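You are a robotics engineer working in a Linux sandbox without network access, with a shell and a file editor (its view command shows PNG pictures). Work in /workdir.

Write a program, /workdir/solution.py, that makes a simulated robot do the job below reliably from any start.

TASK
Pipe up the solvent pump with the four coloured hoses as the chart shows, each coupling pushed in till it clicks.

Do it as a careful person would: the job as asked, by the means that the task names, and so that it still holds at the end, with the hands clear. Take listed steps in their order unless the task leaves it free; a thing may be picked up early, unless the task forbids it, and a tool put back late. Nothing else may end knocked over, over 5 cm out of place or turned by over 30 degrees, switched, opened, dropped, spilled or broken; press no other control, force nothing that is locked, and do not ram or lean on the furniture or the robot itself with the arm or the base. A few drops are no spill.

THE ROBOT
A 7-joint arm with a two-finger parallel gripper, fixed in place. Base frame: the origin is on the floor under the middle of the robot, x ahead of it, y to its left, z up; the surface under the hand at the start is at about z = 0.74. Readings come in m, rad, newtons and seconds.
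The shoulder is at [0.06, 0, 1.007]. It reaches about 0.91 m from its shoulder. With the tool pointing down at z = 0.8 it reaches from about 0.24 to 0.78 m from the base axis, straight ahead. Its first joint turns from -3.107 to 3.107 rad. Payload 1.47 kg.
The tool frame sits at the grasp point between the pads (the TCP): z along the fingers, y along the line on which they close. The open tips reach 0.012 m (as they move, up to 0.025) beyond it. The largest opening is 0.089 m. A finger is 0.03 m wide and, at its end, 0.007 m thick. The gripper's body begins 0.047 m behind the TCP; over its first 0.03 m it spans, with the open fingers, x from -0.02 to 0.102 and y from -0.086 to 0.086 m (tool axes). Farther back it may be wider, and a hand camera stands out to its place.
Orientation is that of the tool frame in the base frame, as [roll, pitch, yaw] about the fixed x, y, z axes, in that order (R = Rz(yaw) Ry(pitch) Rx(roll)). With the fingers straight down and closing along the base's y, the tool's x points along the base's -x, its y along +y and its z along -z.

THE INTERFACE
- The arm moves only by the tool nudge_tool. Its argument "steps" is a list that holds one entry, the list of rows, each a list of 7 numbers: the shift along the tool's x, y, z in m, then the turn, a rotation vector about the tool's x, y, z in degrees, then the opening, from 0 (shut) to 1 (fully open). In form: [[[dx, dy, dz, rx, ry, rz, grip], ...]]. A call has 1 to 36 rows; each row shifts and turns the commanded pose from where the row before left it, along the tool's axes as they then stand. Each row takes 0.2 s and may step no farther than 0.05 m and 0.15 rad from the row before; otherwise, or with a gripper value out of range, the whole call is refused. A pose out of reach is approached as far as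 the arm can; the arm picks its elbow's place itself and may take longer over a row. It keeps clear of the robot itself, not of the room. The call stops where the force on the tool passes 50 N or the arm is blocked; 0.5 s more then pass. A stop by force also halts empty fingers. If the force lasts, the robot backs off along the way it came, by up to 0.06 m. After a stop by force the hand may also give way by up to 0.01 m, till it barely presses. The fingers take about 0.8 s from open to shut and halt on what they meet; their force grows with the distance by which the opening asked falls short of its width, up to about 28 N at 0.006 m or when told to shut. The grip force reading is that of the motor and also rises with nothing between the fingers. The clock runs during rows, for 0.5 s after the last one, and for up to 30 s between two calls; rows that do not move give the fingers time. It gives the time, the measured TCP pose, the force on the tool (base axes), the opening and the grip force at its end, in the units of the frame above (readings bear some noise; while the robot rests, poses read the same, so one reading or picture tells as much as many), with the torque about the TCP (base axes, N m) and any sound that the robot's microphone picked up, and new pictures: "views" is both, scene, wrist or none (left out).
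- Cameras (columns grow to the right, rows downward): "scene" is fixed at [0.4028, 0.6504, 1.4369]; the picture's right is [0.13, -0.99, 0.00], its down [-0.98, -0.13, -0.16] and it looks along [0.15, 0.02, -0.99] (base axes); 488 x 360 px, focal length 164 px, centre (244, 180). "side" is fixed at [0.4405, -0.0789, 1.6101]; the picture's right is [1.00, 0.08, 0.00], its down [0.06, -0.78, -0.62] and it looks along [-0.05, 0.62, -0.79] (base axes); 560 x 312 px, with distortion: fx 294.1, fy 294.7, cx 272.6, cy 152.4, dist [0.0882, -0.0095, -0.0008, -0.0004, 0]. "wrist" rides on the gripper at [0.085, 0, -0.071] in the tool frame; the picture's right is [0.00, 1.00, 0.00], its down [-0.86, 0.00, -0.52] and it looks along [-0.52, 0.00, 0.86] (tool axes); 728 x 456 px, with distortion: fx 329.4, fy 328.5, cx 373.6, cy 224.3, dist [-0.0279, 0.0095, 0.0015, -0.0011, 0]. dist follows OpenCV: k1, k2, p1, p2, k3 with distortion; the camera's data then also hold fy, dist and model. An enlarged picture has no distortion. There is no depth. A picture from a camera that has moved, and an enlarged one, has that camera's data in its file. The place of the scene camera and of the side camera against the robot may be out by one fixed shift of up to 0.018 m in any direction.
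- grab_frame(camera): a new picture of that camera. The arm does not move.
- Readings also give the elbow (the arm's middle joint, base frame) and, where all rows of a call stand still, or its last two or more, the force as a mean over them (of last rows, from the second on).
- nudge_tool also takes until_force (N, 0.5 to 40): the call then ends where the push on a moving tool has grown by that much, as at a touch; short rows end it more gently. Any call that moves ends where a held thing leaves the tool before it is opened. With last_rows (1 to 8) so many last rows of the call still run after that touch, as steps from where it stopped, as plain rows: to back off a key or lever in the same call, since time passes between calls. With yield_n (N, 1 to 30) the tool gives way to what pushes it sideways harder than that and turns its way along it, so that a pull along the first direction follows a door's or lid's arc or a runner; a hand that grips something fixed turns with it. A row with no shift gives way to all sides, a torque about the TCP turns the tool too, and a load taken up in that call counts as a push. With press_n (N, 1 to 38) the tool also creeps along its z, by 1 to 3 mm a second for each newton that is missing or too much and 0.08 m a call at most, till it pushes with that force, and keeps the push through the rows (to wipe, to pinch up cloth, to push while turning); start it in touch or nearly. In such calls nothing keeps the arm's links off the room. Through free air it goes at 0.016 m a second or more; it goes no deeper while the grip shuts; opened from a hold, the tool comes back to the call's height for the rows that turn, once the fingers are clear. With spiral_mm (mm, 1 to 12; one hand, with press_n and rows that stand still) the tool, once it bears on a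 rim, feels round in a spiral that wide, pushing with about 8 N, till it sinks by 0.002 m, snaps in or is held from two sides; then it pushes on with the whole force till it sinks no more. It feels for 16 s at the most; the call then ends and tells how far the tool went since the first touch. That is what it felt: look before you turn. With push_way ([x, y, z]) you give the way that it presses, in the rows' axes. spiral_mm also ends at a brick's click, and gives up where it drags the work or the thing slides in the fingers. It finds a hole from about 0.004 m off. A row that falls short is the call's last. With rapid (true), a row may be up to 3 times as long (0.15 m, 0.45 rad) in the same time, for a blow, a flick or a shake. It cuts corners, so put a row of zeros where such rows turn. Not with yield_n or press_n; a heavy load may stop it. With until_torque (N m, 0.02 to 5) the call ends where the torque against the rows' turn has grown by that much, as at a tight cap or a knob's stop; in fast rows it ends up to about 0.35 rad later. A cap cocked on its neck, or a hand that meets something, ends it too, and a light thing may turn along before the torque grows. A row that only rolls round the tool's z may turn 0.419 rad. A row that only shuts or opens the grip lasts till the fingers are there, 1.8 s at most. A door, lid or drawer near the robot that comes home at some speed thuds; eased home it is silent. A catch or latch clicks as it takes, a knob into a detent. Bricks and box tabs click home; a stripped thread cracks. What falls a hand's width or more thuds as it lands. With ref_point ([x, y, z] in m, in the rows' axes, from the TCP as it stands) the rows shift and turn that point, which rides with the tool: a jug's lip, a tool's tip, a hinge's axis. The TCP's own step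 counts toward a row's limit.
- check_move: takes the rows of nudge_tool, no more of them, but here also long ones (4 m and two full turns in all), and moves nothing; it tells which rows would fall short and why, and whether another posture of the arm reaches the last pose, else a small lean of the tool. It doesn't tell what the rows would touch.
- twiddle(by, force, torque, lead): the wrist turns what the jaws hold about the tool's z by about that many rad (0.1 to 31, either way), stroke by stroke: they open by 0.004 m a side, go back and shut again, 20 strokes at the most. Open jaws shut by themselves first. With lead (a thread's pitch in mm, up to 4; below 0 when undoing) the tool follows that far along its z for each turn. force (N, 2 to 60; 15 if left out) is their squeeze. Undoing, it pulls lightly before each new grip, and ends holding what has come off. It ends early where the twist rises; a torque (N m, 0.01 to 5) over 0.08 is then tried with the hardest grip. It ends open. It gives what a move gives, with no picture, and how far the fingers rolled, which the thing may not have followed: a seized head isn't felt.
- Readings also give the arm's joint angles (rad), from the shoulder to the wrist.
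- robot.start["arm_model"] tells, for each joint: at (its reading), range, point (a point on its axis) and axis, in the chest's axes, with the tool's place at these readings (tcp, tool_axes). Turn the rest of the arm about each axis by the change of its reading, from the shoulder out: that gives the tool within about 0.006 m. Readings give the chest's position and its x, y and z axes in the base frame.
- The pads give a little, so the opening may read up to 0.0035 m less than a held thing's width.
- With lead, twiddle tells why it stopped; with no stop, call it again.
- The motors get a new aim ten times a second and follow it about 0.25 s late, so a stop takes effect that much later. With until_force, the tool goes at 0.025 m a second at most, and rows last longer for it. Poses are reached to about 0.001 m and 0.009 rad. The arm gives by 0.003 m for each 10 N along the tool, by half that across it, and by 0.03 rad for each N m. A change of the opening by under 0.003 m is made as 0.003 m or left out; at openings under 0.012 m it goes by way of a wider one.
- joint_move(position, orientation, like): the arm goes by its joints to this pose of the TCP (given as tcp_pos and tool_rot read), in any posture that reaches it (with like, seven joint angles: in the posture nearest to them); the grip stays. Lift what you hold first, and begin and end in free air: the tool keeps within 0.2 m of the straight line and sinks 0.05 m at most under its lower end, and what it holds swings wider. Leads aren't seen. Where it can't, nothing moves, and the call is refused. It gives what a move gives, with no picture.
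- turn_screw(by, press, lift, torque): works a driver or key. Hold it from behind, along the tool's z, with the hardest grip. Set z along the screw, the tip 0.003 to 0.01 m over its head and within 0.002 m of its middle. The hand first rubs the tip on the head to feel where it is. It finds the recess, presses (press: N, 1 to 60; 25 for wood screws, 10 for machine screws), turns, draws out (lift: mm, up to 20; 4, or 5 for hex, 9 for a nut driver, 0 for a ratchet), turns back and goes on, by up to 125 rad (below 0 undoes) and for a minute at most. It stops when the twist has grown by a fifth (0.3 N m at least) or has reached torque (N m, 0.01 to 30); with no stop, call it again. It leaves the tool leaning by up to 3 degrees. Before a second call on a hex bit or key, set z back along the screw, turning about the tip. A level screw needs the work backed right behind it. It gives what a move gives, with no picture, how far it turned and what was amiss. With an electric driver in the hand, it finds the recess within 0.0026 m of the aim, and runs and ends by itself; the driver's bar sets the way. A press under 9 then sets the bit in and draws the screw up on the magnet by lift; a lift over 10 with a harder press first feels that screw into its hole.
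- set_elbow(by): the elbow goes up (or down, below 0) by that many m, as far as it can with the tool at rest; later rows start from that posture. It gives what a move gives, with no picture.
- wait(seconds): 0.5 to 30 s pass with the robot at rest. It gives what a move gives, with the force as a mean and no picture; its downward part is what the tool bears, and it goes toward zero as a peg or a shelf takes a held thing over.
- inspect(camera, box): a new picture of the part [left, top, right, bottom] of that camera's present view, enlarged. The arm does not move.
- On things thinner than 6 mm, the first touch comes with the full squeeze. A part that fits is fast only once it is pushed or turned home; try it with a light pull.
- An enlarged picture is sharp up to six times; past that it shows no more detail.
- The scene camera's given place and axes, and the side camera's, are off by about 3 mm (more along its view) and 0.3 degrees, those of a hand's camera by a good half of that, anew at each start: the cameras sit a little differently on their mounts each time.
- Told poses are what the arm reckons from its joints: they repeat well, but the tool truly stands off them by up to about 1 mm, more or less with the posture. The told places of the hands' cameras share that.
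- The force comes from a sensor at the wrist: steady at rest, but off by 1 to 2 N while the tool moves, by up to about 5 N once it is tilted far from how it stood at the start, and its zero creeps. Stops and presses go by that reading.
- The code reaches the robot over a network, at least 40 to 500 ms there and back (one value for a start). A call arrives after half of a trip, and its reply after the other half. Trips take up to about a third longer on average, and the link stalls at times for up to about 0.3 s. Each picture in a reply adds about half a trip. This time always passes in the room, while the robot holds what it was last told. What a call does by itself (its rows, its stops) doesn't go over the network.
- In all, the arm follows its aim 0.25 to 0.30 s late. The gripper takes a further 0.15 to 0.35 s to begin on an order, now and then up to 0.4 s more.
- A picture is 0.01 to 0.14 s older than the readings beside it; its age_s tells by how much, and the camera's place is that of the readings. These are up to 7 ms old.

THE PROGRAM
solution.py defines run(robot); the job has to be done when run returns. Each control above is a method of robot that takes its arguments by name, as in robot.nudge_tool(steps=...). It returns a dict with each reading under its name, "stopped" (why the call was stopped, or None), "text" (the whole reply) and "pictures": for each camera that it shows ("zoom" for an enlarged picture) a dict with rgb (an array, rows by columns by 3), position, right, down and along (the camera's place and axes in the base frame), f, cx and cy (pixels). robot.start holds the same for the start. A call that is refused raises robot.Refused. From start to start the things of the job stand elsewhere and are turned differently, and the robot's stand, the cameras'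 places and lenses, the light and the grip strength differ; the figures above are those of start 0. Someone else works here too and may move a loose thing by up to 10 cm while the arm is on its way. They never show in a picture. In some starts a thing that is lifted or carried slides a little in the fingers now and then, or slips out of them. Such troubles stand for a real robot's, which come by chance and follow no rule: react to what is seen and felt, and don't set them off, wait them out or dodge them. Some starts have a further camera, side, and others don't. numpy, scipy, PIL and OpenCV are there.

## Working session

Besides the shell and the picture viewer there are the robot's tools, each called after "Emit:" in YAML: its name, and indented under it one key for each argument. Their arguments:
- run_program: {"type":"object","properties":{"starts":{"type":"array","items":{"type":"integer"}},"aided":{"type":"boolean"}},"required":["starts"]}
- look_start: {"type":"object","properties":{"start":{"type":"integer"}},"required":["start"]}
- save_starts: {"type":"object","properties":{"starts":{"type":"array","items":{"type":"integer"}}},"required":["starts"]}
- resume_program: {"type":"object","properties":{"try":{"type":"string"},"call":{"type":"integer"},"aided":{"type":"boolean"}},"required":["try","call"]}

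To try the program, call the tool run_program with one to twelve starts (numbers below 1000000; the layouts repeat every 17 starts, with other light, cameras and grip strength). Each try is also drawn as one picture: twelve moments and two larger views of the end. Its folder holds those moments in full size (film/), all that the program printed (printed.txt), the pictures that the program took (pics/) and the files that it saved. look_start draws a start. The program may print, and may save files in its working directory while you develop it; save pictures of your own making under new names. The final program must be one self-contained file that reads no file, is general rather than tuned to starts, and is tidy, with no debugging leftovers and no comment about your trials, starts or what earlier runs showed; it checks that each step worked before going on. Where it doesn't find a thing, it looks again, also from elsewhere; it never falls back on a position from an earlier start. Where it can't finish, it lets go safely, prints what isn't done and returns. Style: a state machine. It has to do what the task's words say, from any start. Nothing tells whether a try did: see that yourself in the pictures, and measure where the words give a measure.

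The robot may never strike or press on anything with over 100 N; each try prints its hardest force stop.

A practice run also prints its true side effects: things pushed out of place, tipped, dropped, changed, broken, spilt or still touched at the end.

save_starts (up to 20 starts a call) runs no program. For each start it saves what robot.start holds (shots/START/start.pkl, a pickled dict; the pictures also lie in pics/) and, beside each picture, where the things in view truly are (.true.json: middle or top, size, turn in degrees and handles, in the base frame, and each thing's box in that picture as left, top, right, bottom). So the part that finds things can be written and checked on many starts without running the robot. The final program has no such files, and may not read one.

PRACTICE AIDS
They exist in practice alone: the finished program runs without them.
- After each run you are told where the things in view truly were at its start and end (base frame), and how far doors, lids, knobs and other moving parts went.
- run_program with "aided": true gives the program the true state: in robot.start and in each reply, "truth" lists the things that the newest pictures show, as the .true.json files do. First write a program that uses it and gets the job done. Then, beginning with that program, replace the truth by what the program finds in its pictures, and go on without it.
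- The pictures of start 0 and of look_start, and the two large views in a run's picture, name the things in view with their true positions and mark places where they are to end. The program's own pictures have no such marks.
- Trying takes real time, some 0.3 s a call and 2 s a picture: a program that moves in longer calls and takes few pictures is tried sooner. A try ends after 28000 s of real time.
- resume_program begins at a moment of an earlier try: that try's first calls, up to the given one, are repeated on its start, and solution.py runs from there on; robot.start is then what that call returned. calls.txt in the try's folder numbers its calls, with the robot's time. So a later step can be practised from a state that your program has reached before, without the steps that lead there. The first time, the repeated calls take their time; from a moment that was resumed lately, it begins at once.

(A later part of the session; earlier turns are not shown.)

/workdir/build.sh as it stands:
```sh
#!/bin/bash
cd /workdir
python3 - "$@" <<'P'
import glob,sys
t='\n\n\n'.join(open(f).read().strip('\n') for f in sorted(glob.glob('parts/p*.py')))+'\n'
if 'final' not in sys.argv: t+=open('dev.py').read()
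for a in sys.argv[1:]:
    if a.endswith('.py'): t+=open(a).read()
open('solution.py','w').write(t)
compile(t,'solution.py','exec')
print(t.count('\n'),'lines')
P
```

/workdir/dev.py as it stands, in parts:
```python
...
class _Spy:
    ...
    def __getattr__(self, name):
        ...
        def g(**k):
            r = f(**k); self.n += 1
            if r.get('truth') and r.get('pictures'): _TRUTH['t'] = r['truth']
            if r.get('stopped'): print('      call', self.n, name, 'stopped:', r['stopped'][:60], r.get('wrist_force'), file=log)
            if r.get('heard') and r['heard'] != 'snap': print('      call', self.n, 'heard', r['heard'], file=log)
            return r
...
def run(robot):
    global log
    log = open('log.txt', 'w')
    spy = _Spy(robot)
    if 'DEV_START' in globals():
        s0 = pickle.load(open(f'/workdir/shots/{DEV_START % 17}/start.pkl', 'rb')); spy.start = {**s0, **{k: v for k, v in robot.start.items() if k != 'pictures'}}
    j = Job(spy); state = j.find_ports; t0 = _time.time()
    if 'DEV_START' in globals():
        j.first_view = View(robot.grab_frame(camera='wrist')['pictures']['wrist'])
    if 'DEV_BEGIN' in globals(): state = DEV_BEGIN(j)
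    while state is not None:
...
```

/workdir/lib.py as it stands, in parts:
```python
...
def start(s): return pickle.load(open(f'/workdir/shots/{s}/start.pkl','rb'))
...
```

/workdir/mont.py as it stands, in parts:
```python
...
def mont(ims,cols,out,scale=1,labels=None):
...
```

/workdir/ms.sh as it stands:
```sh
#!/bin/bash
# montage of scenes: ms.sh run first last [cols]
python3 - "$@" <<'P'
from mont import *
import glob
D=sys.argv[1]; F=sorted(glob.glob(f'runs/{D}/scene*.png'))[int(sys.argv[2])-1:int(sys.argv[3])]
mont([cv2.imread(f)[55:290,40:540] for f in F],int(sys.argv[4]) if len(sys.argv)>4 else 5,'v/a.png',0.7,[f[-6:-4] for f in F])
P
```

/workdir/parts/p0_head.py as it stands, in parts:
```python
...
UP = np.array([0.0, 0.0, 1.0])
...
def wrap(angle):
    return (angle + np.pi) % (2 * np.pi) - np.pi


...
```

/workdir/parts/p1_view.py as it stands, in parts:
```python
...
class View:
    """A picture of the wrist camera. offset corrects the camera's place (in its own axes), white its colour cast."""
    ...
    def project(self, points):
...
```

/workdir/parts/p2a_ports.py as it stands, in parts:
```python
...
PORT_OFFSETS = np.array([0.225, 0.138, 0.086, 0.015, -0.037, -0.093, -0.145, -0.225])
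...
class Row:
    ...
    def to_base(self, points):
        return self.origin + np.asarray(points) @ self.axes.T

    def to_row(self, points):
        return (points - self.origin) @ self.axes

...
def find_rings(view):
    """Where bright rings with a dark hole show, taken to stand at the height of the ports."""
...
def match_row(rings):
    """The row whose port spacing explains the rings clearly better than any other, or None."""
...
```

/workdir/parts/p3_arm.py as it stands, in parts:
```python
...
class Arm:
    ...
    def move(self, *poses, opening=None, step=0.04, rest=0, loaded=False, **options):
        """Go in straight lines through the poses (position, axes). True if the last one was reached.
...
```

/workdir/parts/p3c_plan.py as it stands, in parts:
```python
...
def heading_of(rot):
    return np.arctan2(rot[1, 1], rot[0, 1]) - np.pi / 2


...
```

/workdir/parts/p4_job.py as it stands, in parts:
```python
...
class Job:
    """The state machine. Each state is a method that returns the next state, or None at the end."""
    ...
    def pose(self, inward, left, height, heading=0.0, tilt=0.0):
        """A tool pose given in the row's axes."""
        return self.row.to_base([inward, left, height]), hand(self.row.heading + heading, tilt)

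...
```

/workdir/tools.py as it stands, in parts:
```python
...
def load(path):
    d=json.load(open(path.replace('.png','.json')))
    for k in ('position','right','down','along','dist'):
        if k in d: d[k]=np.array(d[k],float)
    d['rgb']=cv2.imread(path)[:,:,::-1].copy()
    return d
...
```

```bash
cd /workdir && python3 sm.py runs/013_start0 runs/013_start6 runs/013_start10 runs/013_start15 runs/013_start9; python3 sm.py runs/013_start2 0 14; sed -n 20,32p runs/013_start2/calls.txt | cut -c1-250
```

```text
== runs/013_start0
#1@29 grasp red[-109,>-58, z26.8 p-0.0 OK16N
#2@72 grasp red[-93,>-48, z26.7 p-1.2 OK14N
#3@113 grasp green[-49,>103, z26.5 p0.2 OK15N
#4@156 grasp green[-73,>130, z26.4 p-0.6 OK15N
#5@192 grasp yellow[-84,>-178, z26.5 p-0.1 OK14N
#6@226 pull yellow[-94,>-169, o4.1 z29.8 [-131,-77,30]>[-160,-40]
#7@246 pull yellow[-82,>-53, o4.4 z26.6 [-152,-17,25]>[-200,-10]
#8@267 pull yellow[-110,>-20, o4.4 z26.5 [-163,5,25]>[-180,-20]
#9@288 grasp yellow[-119,>-41, z26.6 p-0.5 OK12N
#10@321 pull blue[-79,>-98, o4.4 z26.6 [-148,-98,25]>[-140,-180]
#11@342 grasp blue[-85,>-168, z27.4 p-3.7 OK14N
#12@384 grasp blue[-143,>100, z26.7 p-0.5 OK15N
#13@424
== runs/013_start6
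#1@34 grasp yellow[-79,>-209, z25.5 p0.6 OK15N
#2@77 pull yellow[-94,>-93, grasp green[-57,>219, z26.2 p0.5 OK15N
#3@126 grasp green[-88,>133, z26.4 p-0.8 OK13N
#4@172 pull yellow[-95,>-93, grasp red[-48,>-83, z25.6 p-0.3 OK14N
#5@210 grasp blue[-90,>60, z25.6 p-0.4 OK15N
#6@256 grasp blue[-59,>49, z29.2 p-0.5 OK15N
#7@303 pull red[-95,>-4, o4.0 z24.8 [-120,-50,25]>[-110,-90]
#8@327 grasp red[-71,>-59, z28.4 p20.3 no10Nd0.8 p19.5 no8Nd3.5 p19.6 no8Nd1.4 p19.6 no11Nd3.9 p19.0 no9Nd3.6 p19.2 no13Nd1.5 !376:3N
#9@396 grasp yellow[-113,>-108, z25.9 p0.9 OK15N
#10@442 grasp red[-45,>-130, z26.1 p23.8 no9Nd-0.6 p23.5 no9Nd1.1 p24.0 no10Nd-0.5 p25.0 no10Nd1.9 p24.0 no13Nd1.2 p24.2 no14Nd-0.3 !491:3N
#11@511 grasp red[-59,>-143, z26.5 p0.5 OK14N
#12@555
== runs/013_start10
#1@28 grasp red[-80,>73, z26.0 p-1.5 OK15N
#2@71 grasp blue[-53,>97, z26.0 p-0.2 OK15N
#3@114 grasp blue[-77,>56, z25.7 p0.3 OK15N
#4@159 grasp yellow[-23,>-68, z29.9 p0.3 OK15N
#5@207 grasp red[-197,>-40, z25.8 p0.1 OK15N
#6@249 grasp yellow[-81,>-90, z25.9 p1.1 OK13N
#7@294 fetch green o4.6 z26.1 [-61,247,25]>[-200,-220]
#8@326 fetch green o4.2 z29.7 [-201,-235,31]>[-190,210]
#9@355 grasp green[-68,>287, z26.1 p-0.2 OK15N
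#10@400 pull green[-52,>149, o4.2 z40.8 [-80,140,42]>[-100,160] !408:3N
#11@429 pull green[-51,>149, o4.2 z37.0 [-93,141,38]>[-190,180]
#12@458 pull green[-50,>148, o4.2 z42.3 [-143,103,44]>[-150,130] !464:4N
#13@485 pull green[-30,>113, o4.2 z40.6 [-139,73,42]>[-150,140] !498:9N
#14@523 grasp green[-51,>181, z34.0 FAIL sh [0.86 0.89] open 0.0224
#15@552 grasp green[-51,>181, z34.6 FAIL sh [0.83 0.78] open 0.022
#16@581 pull green[-51,>181, o4.2 z44.0 [-67,139,44]>[-100,130] !590:3N <pop>
#17@616 grasp green[-74,>181, z26.2 p0.0 OK15N
#18@662 fetch blue pull green[-104,>72, o4.6 z57.1 [-33,-2,57]>[-90,0]
#19@691 shove blue[-12,>16, no28Nd6.1
#20@731 grasp green[-188,>11, z26.1 p-2.0 OK14N
#21@773
== runs/013_start15
#1@24 grasp red[-36,>117, z26.1 p0.5 OK15N
#2@61 grasp green[0,>289, z130.0 FAIL sh [0.36 0.81] open 0.0325
#3@82 grasp green[-1,>288, z86.4 FAIL sh [1. 1.] open 0.0269
#4@106 pull red[-98,>-15, o3.8 z24.9 [-144,-80,25]>[-150,-110]
#5@129 grasp red[-77,>-72, z25.8 p1.1 OK13N
#6@171 grasp blue[-62,>-36, z25.7 p2.9 OK15N
#7@211 grasp blue[-86,>50, z25.2 p0.2 OK16N
#8@252 pull yellow[-21,>-159, o4.6 z25.3 [-183,-197,25]>[-210,-190]
#9@285 grasp yellow[-103,>-71, z26.3 p-0.2 OK13N
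#10@324 pull yellow[-108,>-143, o4.6 z24.9 [-133,-95,25]>[-130,-70]
#11@356 grasp yellow[-93,>-102, z25.5 p0.5 OK15N
#12@393 fetch green o4.6 z25.0 [-78,162,25]>[-210,-220] !399:4N
#13@415 grasp green[-14,>298, z50.4 FAIL sh [0.92 0.72] open 0.0315
#14@441 grasp green[-14,>298, z49.5 FAIL sh [1. 1.] open 0.0315
#15@466 fetch green o4.6 z25.1 [-100,242,25]>[-210,-220]
#16@499 grasp green[-188,>-120, z25.7 p-0.3 OK15N
#17@541 pull green[-99,>-37, o4.6 z25.0 [-167,43,25]>[-140,50]
#18@567 grasp green[-60,>-12, z26.6 p0.5 OK14N
#19@613
== runs/013_start9
#1@26 grasp blue[-46,>-25, z26.3 p1.0 OK14N
#2@68 pull blue[-113,>5, o3.9 z26.8 [-145,73,28]>[-120,40]
#3@95 pull blue[-92,>10, o3.9 z30.7 [-132,73,31]>[-120,50]
#4@122 pull blue[-85,>9, o3.9 z29.6 [-140,87,31]>[-120,70]
#5@149 grasp blue[-84,>11, z36.6 FAIL sh [1. 1.] open 0.0325
#6@175 grasp green[-24,>99, z37.2 FAIL sh [0.89 0.89] open 0.0221
#7@197 pull blue[-87,>14, o3.9 z31.0 [-122,65,31]>[-100,20]
#8@228 grasp blue[-78,>5, z28.3 p0.7 OK13N
#9@276 fetch yellow pull green[-21,>104, o4.5 z26.3 [-66,76,25]>[-110,-30] !283:4N !286:3N !287:9N
#10@306 grasp red[-86,>127, z26.2 !318:5N carry->put_down !321:4N !322:10N !323:10N !324:7N !325:12N !326:6N !327:5N
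== runs/013_start2
#1@25 grasp yellow[-91,>-76, !28:5N( tool passed its limit at 50 N (t) z26.3 p0.3 OK16N
#2@66 grasp yellow[-79,>-81, z26.4 p0.8 OK16N
#3@115 grasp blue[-28,>-10, z26.2 p0.5 OK16N
#4@158 pull blue[-38,>106, grasp green[-22,>221, z41.2 FAIL sh [0.86 0.78] open 0.0224
#5@187 fetch blue o4.1 z26.3 [-245,-144,25]>[-210,-120]
#6@216 fetch blue o4.3 z28.4 [-220,-114,30]>[-200,-130]
#7@247 grasp blue[-263,>-113, z28.2 !258:0N(2: the held thing left the tool; ) carry->let_go
#8@279 grasp blue[-102,>134, z31.4 p0.5 OK15N
#9@320 grasp red[-26,>133, z26.2 p7.3 OK17N
#10@363 grasp red[-200,>91, z26.1 !376:5N carry->put_down
#11@401 grasp red[-97,>-150, z27.2 !410:5N carry->put_down
#12@435 grasp red[-100,>-151, z26.5 !444:4N carry->put_down !448:5N <thud>
#13@460 grasp red[-139,>-138, z27.4 !472:4N carry->put_down !476:4N
#14@496 grasp red[-128,>-143, z26.2 !505:5N carry->put_down
20 44.6 s joint_move
21 47.0 s joint_move
22 48.3 s nudge_tool
23 48.5 s grab_frame
24 50.7 s nudge_tool
25 51.0 s grab_frame
26 62.0 s nudge_tool
27 64.3 s joint_move
28 65.7 s joint_move
29 70.0 s nudge_tool
30 70.3 s inspect
31 71.9 s nudge_tool
32 72.1 s inspect
```

```bash
cd /workdir && python3 - <<'P'
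from mont import *
import glob
ims=[]
for s in range(17):
    im=cv2.imread(f'shots/{s}/pics/000_wrist.png') if glob.glob(f'shots/{s}/pics/000_wrist.png') else None
    print(s, glob.glob(f'shots/{s}/pics/*.png')) if s==0 else 0
P
cat mont.py; ls shots/0 shots/0/pics
```

```text
0 ['shots/0/pics/000_scene.png', 'shots/0/pics/000_wrist.png', 'shots/0/pics/000_side.png']
import cv2,numpy as np,sys
def mont(ims,cols,out,scale=1,labels=None):
    h=max(i.shape[0] for i in ims); w=max(i.shape[1] for i in ims)
    rows=(len(ims)+cols-1)//cols
    M=np.zeros((rows*h,cols*w,3),np.uint8)
    for k,i in enumerate(ims):
        i=i.copy()
        if labels: cv2.putText(i,str(labels[k]),(5,20),0,0.7,(255,0,255),2)
        M[k//cols*h:k//cols*h+i.shape[0],k%cols*w:k%cols*w+i.shape[1]]=i
    if scale!=1: M=cv2.resize(M,None,fx=scale,fy=scale,interpolation=cv2.INTER_AREA if scale<1 else cv2.INTER_CUBIC)
    cv2.imwrite(out,M)
if __name__=='__main__':
    out=sys.argv[1]; cols=int(sys.argv[2]); sc=float(sys.argv[3])
    mont([cv2.imread(f) for f in sys.argv[4:]],cols,out,sc,[f[-22:] for f in sys.argv[4:]])
shots/0:
pics
start.pkl

shots/0/pics:
000_scene.json
000_scene.png
000_scene.true.json
000_side.json
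000_side.png
000_side.true.json
000_wrist.json
000_wrist.png
000_wrist.true.json
```

```bash
cd /workdir && python3 - <<'P'
from lib import *
ims=[]
for s in range(17):
    st=start(s); v=View(st['pictures']['wrist']); row=match_row(find_rings(v))
    res=0.0012
    g=np.array([[[i,l,0.005] for l in np.arange(.36,-.36,-res)] for i in np.arange(.10,-.24,-res)])
    px=v.project(row.to_base(g.reshape(-1,3))).reshape(g.shape[0],g.shape[1],2).astype(np.float32)
    im=cv2.remap(st['pictures']['wrist']['rgb'][:,:,::-1].copy(),px[...,0],px[...,1],cv2.INTER_CUBIC)
    ims.append(im)
mont(ims[:9],3,'v/a.png',1,list(range(9))); mont(ims[9:],3,'v/b.png',1,list(range(9,17)))
P
```

```text
(no output)
```

View /workdir/v/a.png

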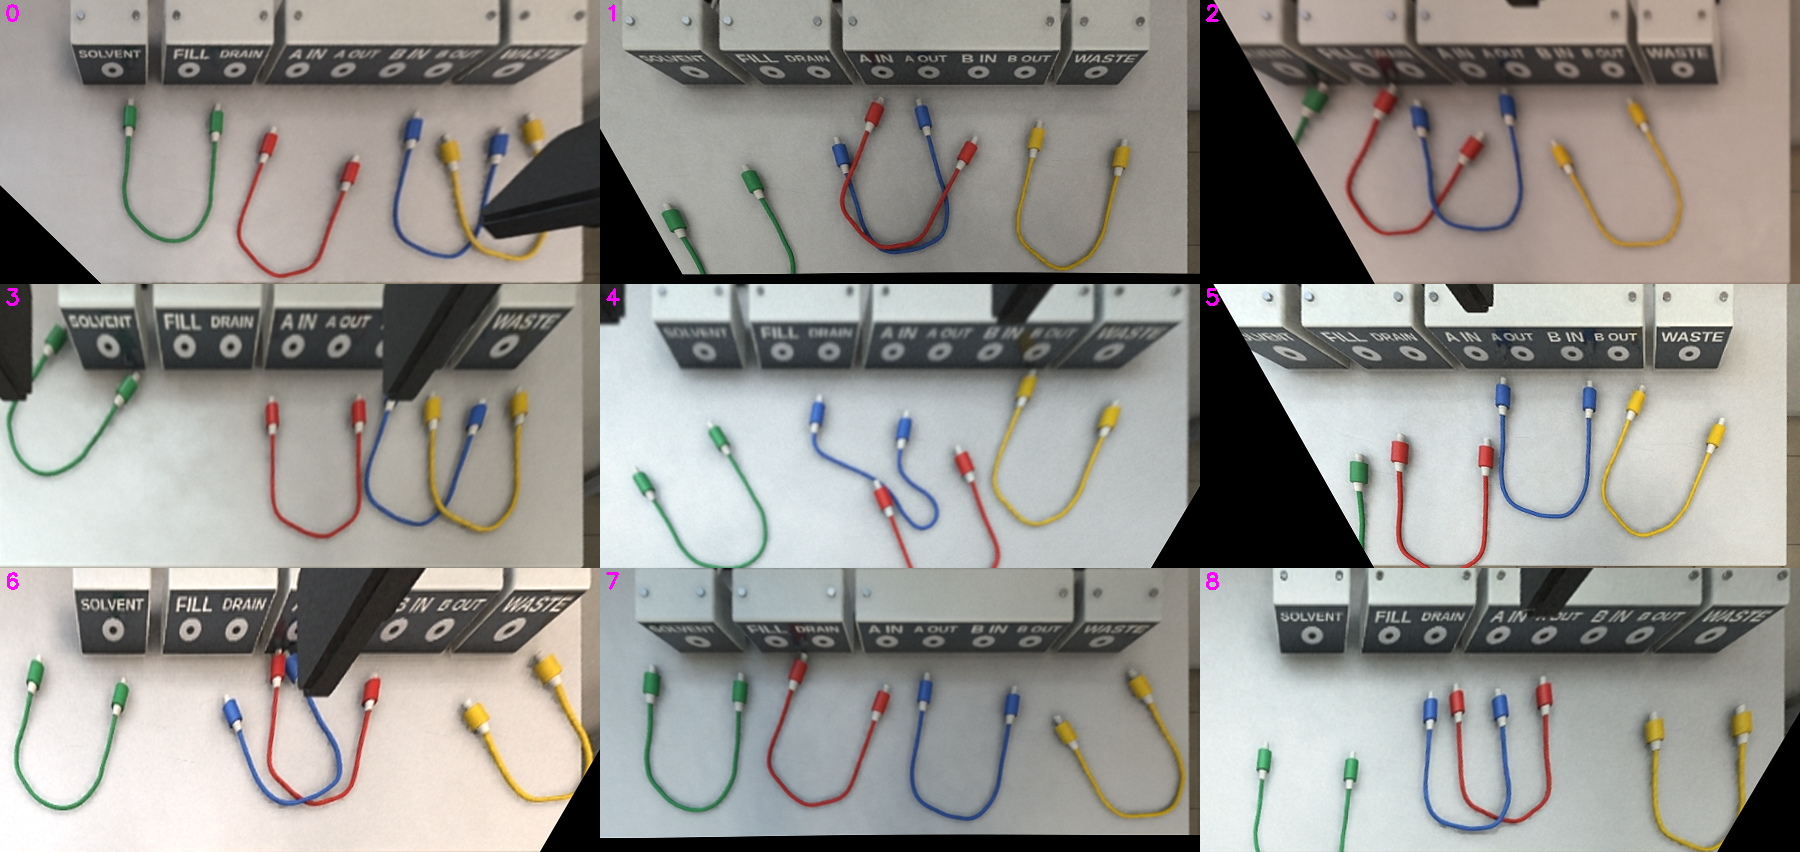

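View /workdir/v/b.png

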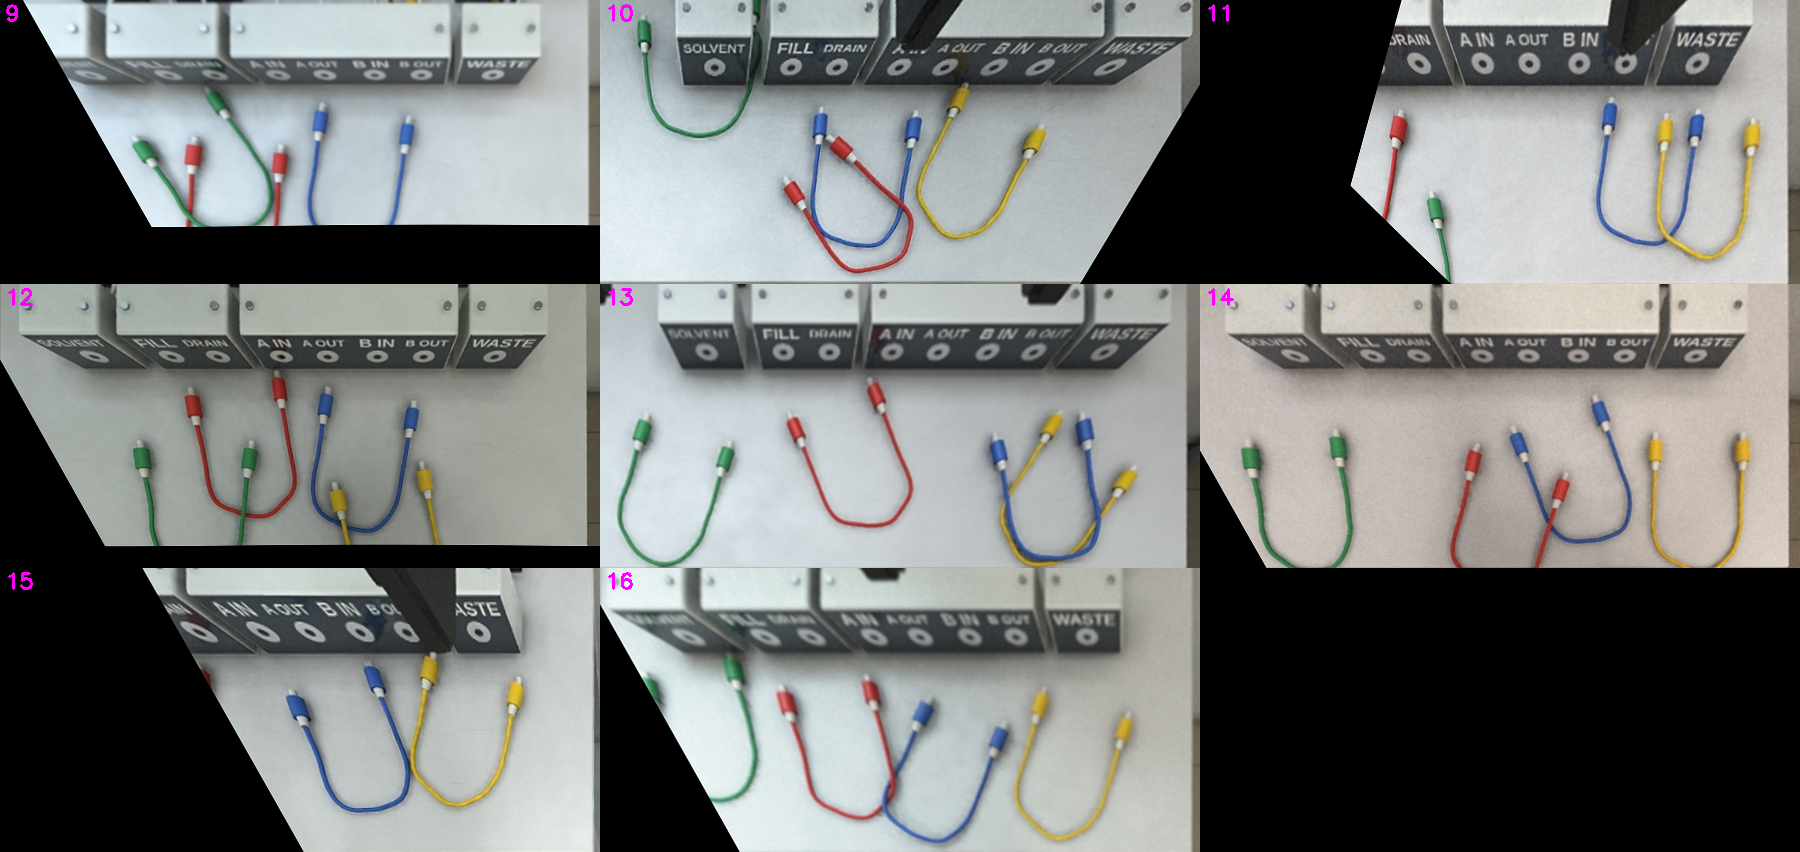

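```bash
cd /workdir && ./ms.sh 013_start0 1 13 5 && cp v/a.png v/b.png && ./ms.sh 013_start15 1 19 5 && python3 - <<'P'
from mont import *
a=cv2.imread('v/b.png'); b=cv2.imread('v/a.png'); cv2.imwrite('v/a.png',np.vstack([a,b]))
P
ls runs/013_start0 | head -40; ls runs/013_start0/film; head -c 1500 runs/013_start0/printed.txt
```

```text
calls.txt
film
film.png
log.txt
pics
printed.txt
scene01.pkl
scene01.png
scene02.pkl
scene02.png
scene03.pkl
scene03.png
scene04.pkl
scene04.png
scene05.pkl
scene05.png
scene06.pkl
scene06.png
scene07.pkl
scene07.png
scene08.pkl
scene08.png
scene09.pkl
scene09.png
scene10.pkl
scene10.png
scene11.pkl
scene11.png
scene12.pkl
scene12.png
scene13.pkl
scene13.png
solution.py
states.pkl
00_0s.png
01_25s.png
02_69s.png
03_98s.png
04_159s.png
05_209s.png
06_307s.png
07_389s.png
08_536s.png
09_669s.png
10_878s.png
11_929s.png
All four hoses are connected.
```

View /workdir/v/a.png

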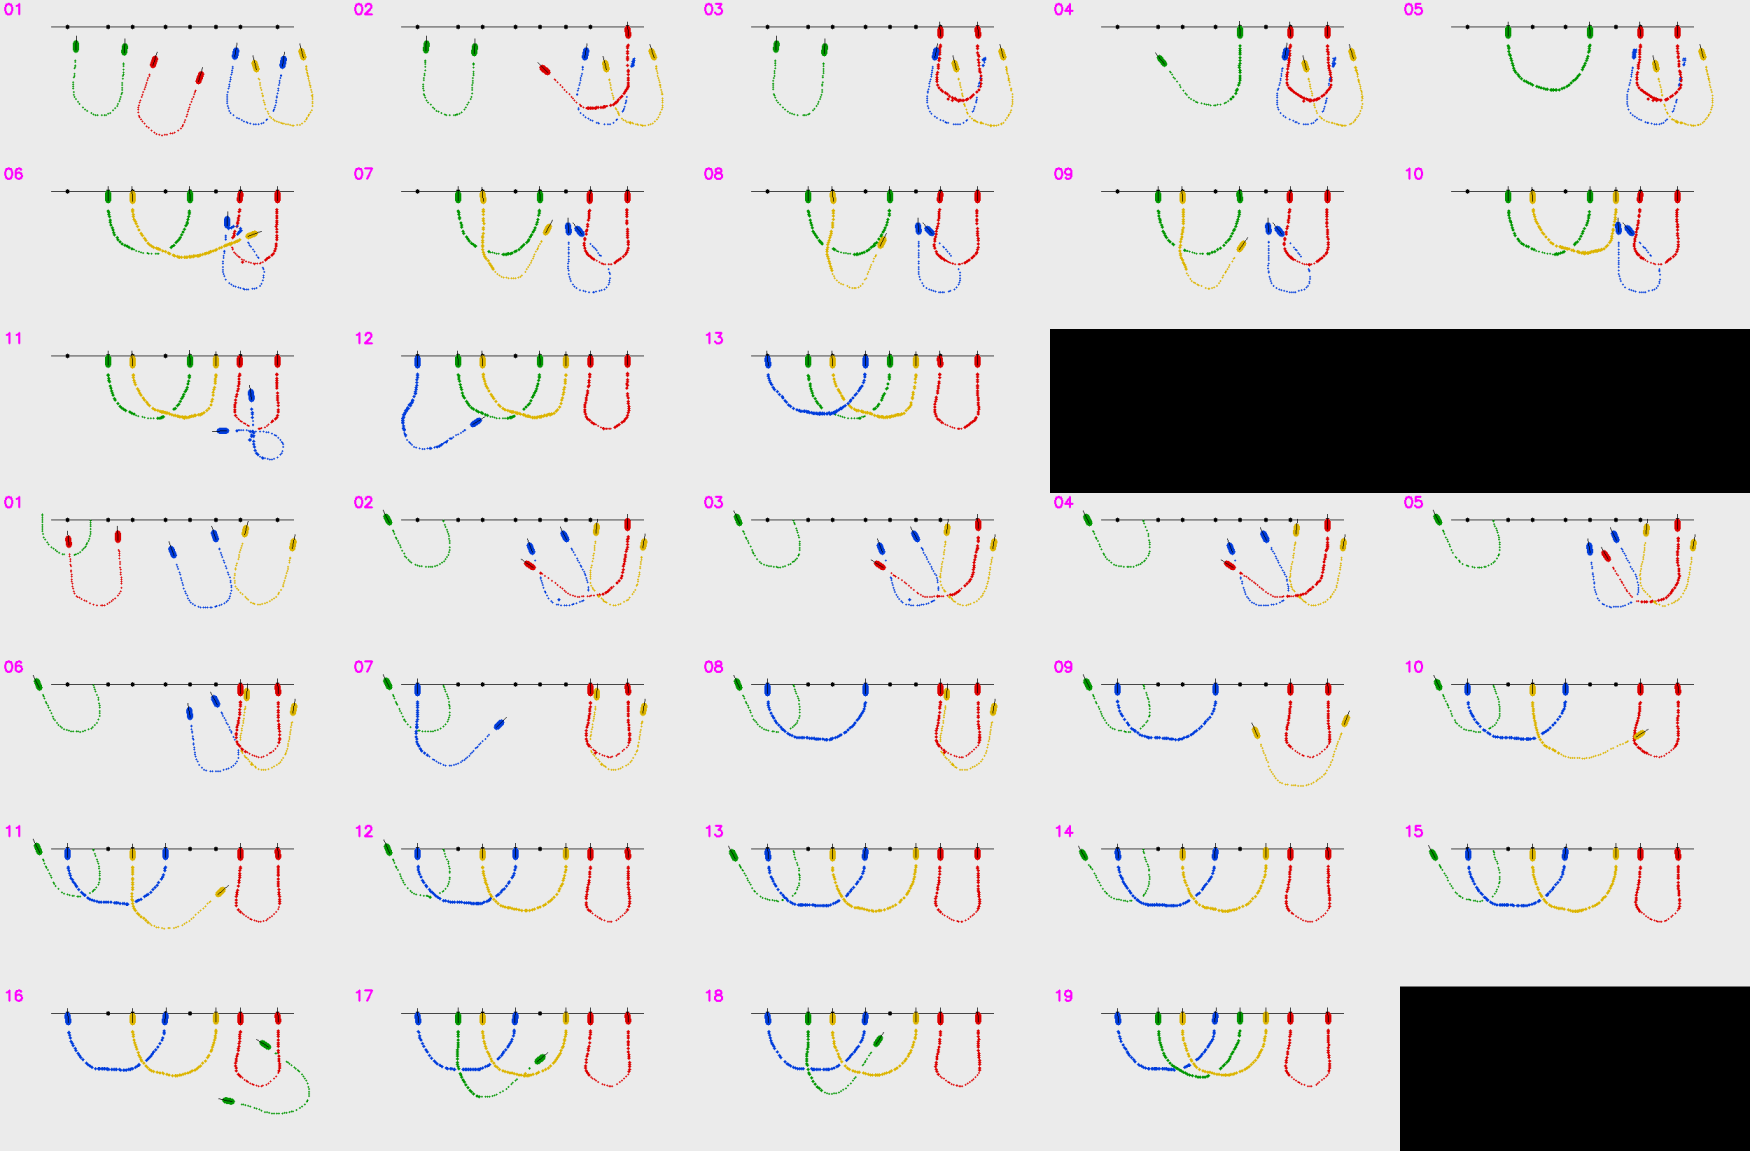

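```bash
cd /workdir && python3 - <<'P'
import json
from lib import *
st=start(0); v=View(st['pictures']['wrist']); row=match_row(find_rings(v))
T=json.load(open('shots/0/pics/000_scene.true.json'))
T=T if isinstance(T,list) else T.get('things',T)
for t in T:
    p=t.get('centre') or t.get('top')
    print(t['name'],(row.to_row(np.array(p))*1000).round(),{k:v for k,v in t.items() if k in('size','yaw')})
P
grep -B3 -h "grasp:.*-> withdraw" runs/013_start{15,9,2,10}/log.txt | grep -v "choose\|survey" | cut -c1-200 | head -50
```

```text
green hose [-136.  159.    3.] {}
green coupling [-42. 205.   7.] {'size': [0.015, 0.015, 0.045], 'yaw': -49.0}
green coupling [-48. 101.   7.] {'size': [0.015, 0.015, 0.045], 'yaw': -48.0}
red hose [-177.   19.    3.] {}
red coupling [-74.  39.   7.] {'size': [0.015, 0.015, 0.045], 'yaw': -64.0}
red coupling [-107.  -60.    7.] {'size': [0.015, 0.015, 0.045], 'yaw': -64.0}
blue hose [-154. -171.    3.] {}
blue coupling [ -56. -136.    7.] {'size': [0.015, 0.015, 0.045], 'yaw': -55.0}
blue coupling [ -74. -238.    7.] {'size': [0.015, 0.015, 0.045], 'yaw': -55.0}
yellow hose [-158. -251.    5.] {}
yellow coupling [ -82. -179.    8.] {'size': [0.015, 0.015, 0.045], 'yaw': -31.0}
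yellow coupling [ -56. -280.    7.] {'size': [0.015, 0.015, 0.045], 'yaw': -31.0}
[61 t124 r163] next_option: grasp green green[0, 289, 9]h27p-0 1
[65 t135 r172] grasp: err [-3.6 -0.6  4.7] h -0.3 p -0.4 tilt 90 sh [0.36 0.81] open 0.0325 z 130.0 held (array([-6.5,  0.1, 18.3]), 0.0) -> withdraw
--
[82 t161 r202] next_option: grasp green green[-1, 288, 9]h25p-1 1
      call 87 nudge_tool stopped: stopped in row 3: the force on the tool changed by as much a [-1.2, -0.7, 1.5]
[88 t178 r215] grasp: err [-0.5 -0.5  0.4] h -0.2 p 0.0 tilt 90 sh [1. 1.] open 0.0269 z 86.4 held (array([-6.5,  0.1, 18.3]), 0.0) -> withdraw
--
[415 t900 r982] next_option: grasp green green[-14, 298, 9]h30p-1 1
      call 421 nudge_tool stopped: stopped in row 6: the force on the tool changed by as much a [-1.3, 0.1, -0.2]
[422 t918 r997] grasp: err [ 0.4 -1.   0.8] h -0.1 p 2.3 tilt 90 sh [0.92 0.72] open 0.0315 z 50.4 held (array([-5.8, -0.1, 17.4]), 0.01) -> withdraw
--
[441 t951 r1033] next_option: grasp green green[-14, 298, 8]h29p0 1
      call 447 nudge_tool stopped: stopped in row 6: the force on the tool changed by as much a [-1.0, 0.5, 0.1]
[448 t969 r1048] grasp: err [-1.2 -1.2  2.7] h -0.4 p -1.0 tilt 90 sh [1. 1.] open 0.0315 z 49.5 held (array([-5.8, -0.1, 17.4]), 0.01) -> withdraw
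--
[149 t357 r400] next_option: grasp blue blue[-84, 11, 10]h-55p-13 3
      call 159 nudge_tool stopped: stopped in row 4: the force on the tool changed by as much a [0.0, -0.6, 1.0]
[160 t386 r418] grasp: err [-0.6  0.5 -1.1] h 1.2 p -11.6 tilt 78 sh [1. 1.] open 0.0325 z 36.6 held (array([-6.1, -0.2, 18.3]), 0.01) -> withdraw
--
[175 t417 r452] next_option: grasp green green[-24, 99, 7]h33p-0 4
      call 184 nudge_tool stopped: stopped in row 6: the force on the tool changed by as much a [-0.8, -0.3, 0.8]
[185 t442 r468] grasp: err [ 0.1  0.1 -0.3] h -0.3 p -0.0 tilt 90 sh [0.89 0.89] open 0.0221 z 37.2 held (array([-6.1, -0.2, 18.3]), 0.01) -> withdraw
--
[158 t350 r397] next_option: prepare_pull blue blue[-38, 106, 6]h-2p0 None
[158 t350 r397] next_option: grasp green green[-22, 221, 8]h-28p-6 4
      call 166 nudge_tool stopped: stopped in row 6: the force on the tool changed by as much a [-0.7, -0.4, 0.5]
[167 t380 r415] grasp: err [-0.8 -0.4 -0.5] h 0.3 p -0.0 tilt 90 sh [0.86 0.78] open 0.0224 z 41.2 held (array([-6.7,  0. , 18.2]), 0.01) -> withdraw
--
[552 t1336 r1488] next_option: grasp green green[34, 309, 9]h-34p0 1
      call 559 nudge_tool stopped: stopped in row 3: the force on the tool changed by as much a [-0.7, 0.3, 1.0]
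[560 t1357 r1503] grasp: err [-0.4  0.2 -0.5] h 0.3 p 0.0 tilt 90 sh [0.78 0.89] open 0.0276 z 34.8 held (array([-7. ,  0. , 18.7]), 0.0) -> withdraw
--
[613 t1487 r1630] next_option: grasp green green[33, 308, 9]h-32p-2 1
      call 620 nudge_tool stopped: stopped in row 4: the force on the tool changed by as much a [-1.1, -0.9, 2.1]
[621 t1507 r1643] grasp: err [-1.7  0.6  1.6] h 0.3 p -1.5 tilt 90 sh [0.78 0.81] open 0.0272 z 34.9 held (array([-7. ,  0. , 18.7]), 0.0) -> withdraw
--
[523 t1366 r1346] next_option: grasp green green[-51, 181, 9]h76p-1 4
      call 532 nudge_tool stopped: stopped in row 6: the force on the tool changed by as much a [-0.5, 1.1, 0.5]
[533 t1393 r1370] grasp: err [-0.3 -0.7 -0.9] h 0.0 p 0.0 tilt 90 sh [0.86 0.89] open 0.0224 z 34.0 held (array([-5.6,  0.1, 17.3]), -0.0) -> withdraw
--
[552 t1442 r1422] next_option: grasp green green[-51, 181, 8]h75p-1 4
      call 561 nudge_tool stopped: stopped in row 6: the force on the tool changed by as much a [-1.0, 1.6, 0.0]
[562 t1470 r1441] grasp: err [-0.2 -0.7 -0.5] h -0.3 p -2.1 tilt 90 sh [0.83 0.78] open 0.022 z 34.6 held (array([-5.6,  0.1, 17.3]), -0.0) -> withdraw
```

```bash
cd /workdir && python3 - <<'P'
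s=open('dev.py').read()
s=s.replace("""            r = f(**k); self.n += 1
""","""            r = f(**k); self.n += 1
            if 'tcp_pos' in r: print(self.n, name, r['time'], r['tcp_pos'], r['tool_rot'], r['wrist_force'], r['opening'], r['joint angles'], r.get('stopped') or '', k if name == 'joint_move' else '', file=moves, flush=True)
""").replace("""    global log
    log = open('log.txt', 'w')""","""    global log, moves
    log = open('log.txt', 'w'); moves = open('moves.txt', 'w')""")
open('dev.py','w').write(s)
P
cat > x_hang.py <<'P'
def _carry(self):
    arm,row=self.arm,self.row
    def snap(tag):
        r=self.robot.grab_frame(camera='scene')
        cams=['side'] if 'side' in self.robot.start['pictures'] else []
        for c in cams: r2=self.robot.grab_frame(camera=c)
        T=[(row.to_row(np.array(t['centre']))*1000).round().tolist()+[round(float(np.degrees(wrap(np.radians(t['yaw']+90)-row.heading)))),t['tilt']] for t in r['truth'] if t['name']==self.colour+' coupling']
        print(tag,(row.to_row(arm.position)*1000).round(),arm.force,T,file=log,flush=True)
    inward,left,_=row.to_row(arm.position); h=wrap(heading_of(arm.rot)-row.heading)
    snap('start')
    arm.move((arm.position+0.02*UP,arm.rot),step=0.02)
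    for z in (0.12,0.2,0.27,0.34):
        arm.move(self.pose(min(inward,-0.08),left,z,0),step=0.02,rest=3); snap('up')
    p=PORT_OFFSETS[self.port]
    arm.move(self.pose(-0.08,p,0.34,0),step=0.02,rest=3); snap('over')
    for z in (0.27,0.22,0.17,0.12,0.08):
        arm.move(self.pose(-0.08,p,z,0),step=0.02,rest=3); snap('down')
    arm.move(self.pose(-0.045,p,0.05,0),step=0.02,rest=3); snap('port')
    self.attempts=0
    return self.align
_carry.__name__='carry'
Job.carry=_carry
MOST_ROUNDS=1
P
./build.sh x_hang.py
```

```text
1400 lines
```

Emit:
run_program:
  starts: [0,2,5,7]
  aided: true

```text
start 0: the program ran to its end; ended at 148 s after 103 calls; force stops 0; side effects: none; picture: runs/014_start0/film.png
truly, at the start (base frame, m): green hose middle [0.257, 0.54, 0.743]; green coupling middle [0.291, 0.639, 0.747], turned -49.0 degrees; green coupling middle [0.36, 0.561, 0.747], turned -48.0 degrees; red hose middle [0.326, 0.412, 0.743]; red coupling middle [0.385, 0.498, 0.747], turned -64.0 degrees; red coupling middle [0.431, 0.405, 0.747], turned -64.0 degrees; blue hose middle [0.476, 0.293, 0.743]; blue coupling middle [0.521, 0.387, 0.747], turned -55.0 degrees; blue coupling middle [0.58, 0.302, 0.747], turned -55.0 degrees; yellow hose middle [0.53, 0.233, 0.745]; yellow coupling middle [0.533, 0.338, 0.748], turned -31.0 degrees; yellow coupling middle [0.622, 0.284, 0.747], turned -31.0 degrees
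truly, at the end (base frame, m): green hose middle [0.257, 0.54, 0.743]; green coupling middle [0.291, 0.639, 0.747], turned -49.0 degrees; green coupling middle [0.36, 0.561, 0.747], turned -48.0 degrees; red hose middle [0.531, 0.277, 0.756]; red coupling middle [0.553, 0.335, 0.749], turned -58.0 degrees; red coupling middle [0.617, 0.356, 0.77], turned -45.0 degrees; blue hose middle [0.476, 0.293, 0.743]; blue coupling middle [0.521, 0.387, 0.747], turned -55.0 degrees; blue coupling middle [0.58, 0.302, 0.747], turned -55.0 degrees; yellow hose middle [0.531, 0.234, 0.745]; yellow coupling middle [0.533, 0.34, 0.747], turned -30.0 degrees; yellow coupling middle [0.622, 0.284, 0.747], turned -31.0 degrees
Not connected: SOLVENT, FILL, DRAIN, A IN, A OUT, B IN, B OUT

start 2: the program ran to its end; ended at 178 s after 105 calls; force stops 0; side effects: none; picture: runs/014_start2/film.png
truly, at the start (base frame, m): green hose middle [0.48, 0.303, 0.743]; green coupling middle [0.585, 0.299, 0.747], turned -122.0 degrees; green coupling middle [0.53, 0.211, 0.747], turned -122.0 degrees; red hose middle [0.422, 0.121, 0.743]; red coupling middle [0.527, 0.126, 0.747], turned -119.0 degrees; red coupling middle [0.472, 0.023, 0.747], turned -125.0 degrees; blue hose middle [0.423, 0.02, 0.745]; blue coupling middle [0.506, 0.085, 0.748], turned -81.0 degrees; blue coupling middle [0.521, -0.02, 0.747], turned -82.0 degrees; yellow hose middle [0.405, -0.175, 0.743]; yellow coupling middle [0.46, -0.085, 0.747], turned -61.0 degrees; yellow coupling middle [0.51, -0.177, 0.747], turned -61.0 degrees
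truly, at the end (base frame, m): green hose middle [0.48, 0.303, 0.743]; green coupling middle [0.585, 0.299, 0.747], turned -122.0 degrees; green coupling middle [0.53, 0.211, 0.747], turned -122.0 degrees; red hose middle [0.414, -0.208, 0.753]; red coupling middle [0.446, -0.108, 0.747], turned -56.0 degrees; red coupling middle [0.538, -0.235, 0.77], turned -90.0 degrees; blue hose middle [0.39, 0.004, 0.743]; blue coupling middle [0.454, 0.083, 0.747], turned -70.0 degrees; blue coupling middle [0.496, -0.009, 0.747], turned -70.0 degrees; yellow hose middle [0.405, -0.175, 0.743]; yellow coupling middle [0.46, -0.085, 0.747], turned -61.0 degrees; yellow coupling middle [0.51, -0.177, 0.747], turned -61.0 degrees
Not connected: SOLVENT, FILL, DRAIN, A IN, A OUT, B IN, B OUT

start 5: the program ran to its end; ended at 163 s after 110 calls; force stops 0; side effects: none; picture: runs/014_start5/film.png
truly, at the start (base frame, m): green hose middle [0.382, 0.312, 0.743]; green coupling middle [0.474, 0.363, 0.747], turned -91.0 degrees; green coupling middle [0.472, 0.259, 0.747], turned -91.0 degrees; red hose middle [0.403, 0.162, 0.743]; red coupling middle [0.496, 0.21, 0.747], turned -93.0 degrees; red coupling middle [0.491, 0.106, 0.747], turned -93.0 degrees; blue hose middle [0.471, 0.037, 0.743]; blue coupling middle [0.564, 0.086, 0.747], turned -92.0 degrees; blue coupling middle [0.56, -0.018, 0.747], turned -92.0 degrees; yellow hose middle [0.452, -0.087, 0.743]; yellow coupling middle [0.556, -0.074, 0.747], turned -113.0 degrees; yellow coupling middle [0.516, -0.17, 0.747], turned -113.0 degrees; spares carton middle [0.825, -0.31, 0.975], turned -93.0 degrees
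truly, at the end (base frame, m): green hose middle [0.473, 0.09, 0.753]; green coupling middle [0.523, 0.184, 0.747], turned -63.0 degrees; green coupling middle [0.588, 0.053, 0.77], turned -90.0 degrees; red hose middle [0.403, 0.162, 0.743]; red coupling middle [0.496, 0.21, 0.747], turned -93.0 degrees; red coupling middle [0.491, 0.106, 0.747], turned -93.0 degrees; blue hose middle [0.471, 0.037, 0.743]; blue coupling middle [0.564, 0.086, 0.747], turned -92.0 degrees; blue coupling middle [0.56, -0.018, 0.747], turned -92.0 degrees; yellow hose middle [0.452, -0.087, 0.743]; yellow coupling middle [0.556, -0.074, 0.747], turned -113.0 degrees; yellow coupling middle [0.516, -0.17, 0.747], turned -113.0 degrees
Not connected: SOLVENT, FILL, DRAIN, A IN, B IN, B OUT, WASTE

start 7: the program ran to its end; ended at 149 s after 94 calls; force stops 0; side effects: none; picture: runs/014_start7/film.png
truly, at the start (base frame, m): green hose middle [0.366, 0.29, 0.743]; green coupling middle [0.461, 0.333, 0.747], turned -95.0 degrees; green coupling middle [0.452, 0.229, 0.747], turned -95.0 degrees; red hose middle [0.372, 0.144, 0.743]; red coupling middle [0.476, 0.161, 0.747], turned -111.0 degrees; red coupling middle [0.439, 0.064, 0.747], turned -110.0 degrees; blue hose middle [0.354, -0.026, 0.743]; blue coupling middle [0.451, 0.011, 0.747], turned -99.0 degrees; blue coupling middle [0.436, -0.092, 0.747], turned -99.0 degrees; yellow hose middle [0.353, -0.247, 0.743]; yellow coupling middle [0.404, -0.156, 0.747], turned -59.0 degrees; yellow coupling middle [0.458, -0.245, 0.747], turned -59.0 degrees
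truly, at the end (base frame, m): green hose middle [0.366, 0.29, 0.743]; green coupling middle [0.461, 0.333, 0.747], turned -95.0 degrees; green coupling middle [0.452, 0.229, 0.747], turned -95.0 degrees; red hose middle [0.356, -0.178, 0.752]; red coupling middle [0.377, -0.096, 0.747], turned -69.0 degrees; red coupling middle [0.488, -0.185, 0.77], turned -91.0 degrees; blue hose middle [0.354, -0.025, 0.743]; blue coupling middle [0.451, 0.011, 0.747], turned -99.0 degrees; blue coupling middle [0.436, -0.091, 0.747], turned -101.0 degrees; yellow hose middle [0.353, -0.247, 0.743]; yellow coupling middle [0.404, -0.156, 0.747], turned -59.0 degrees; yellow coupling middle [0.458, -0.245, 0.747], turned -59.0 degrees
Not connected: SOLVENT, FILL, DRAIN, A IN, A OUT, B IN, B OUT
```

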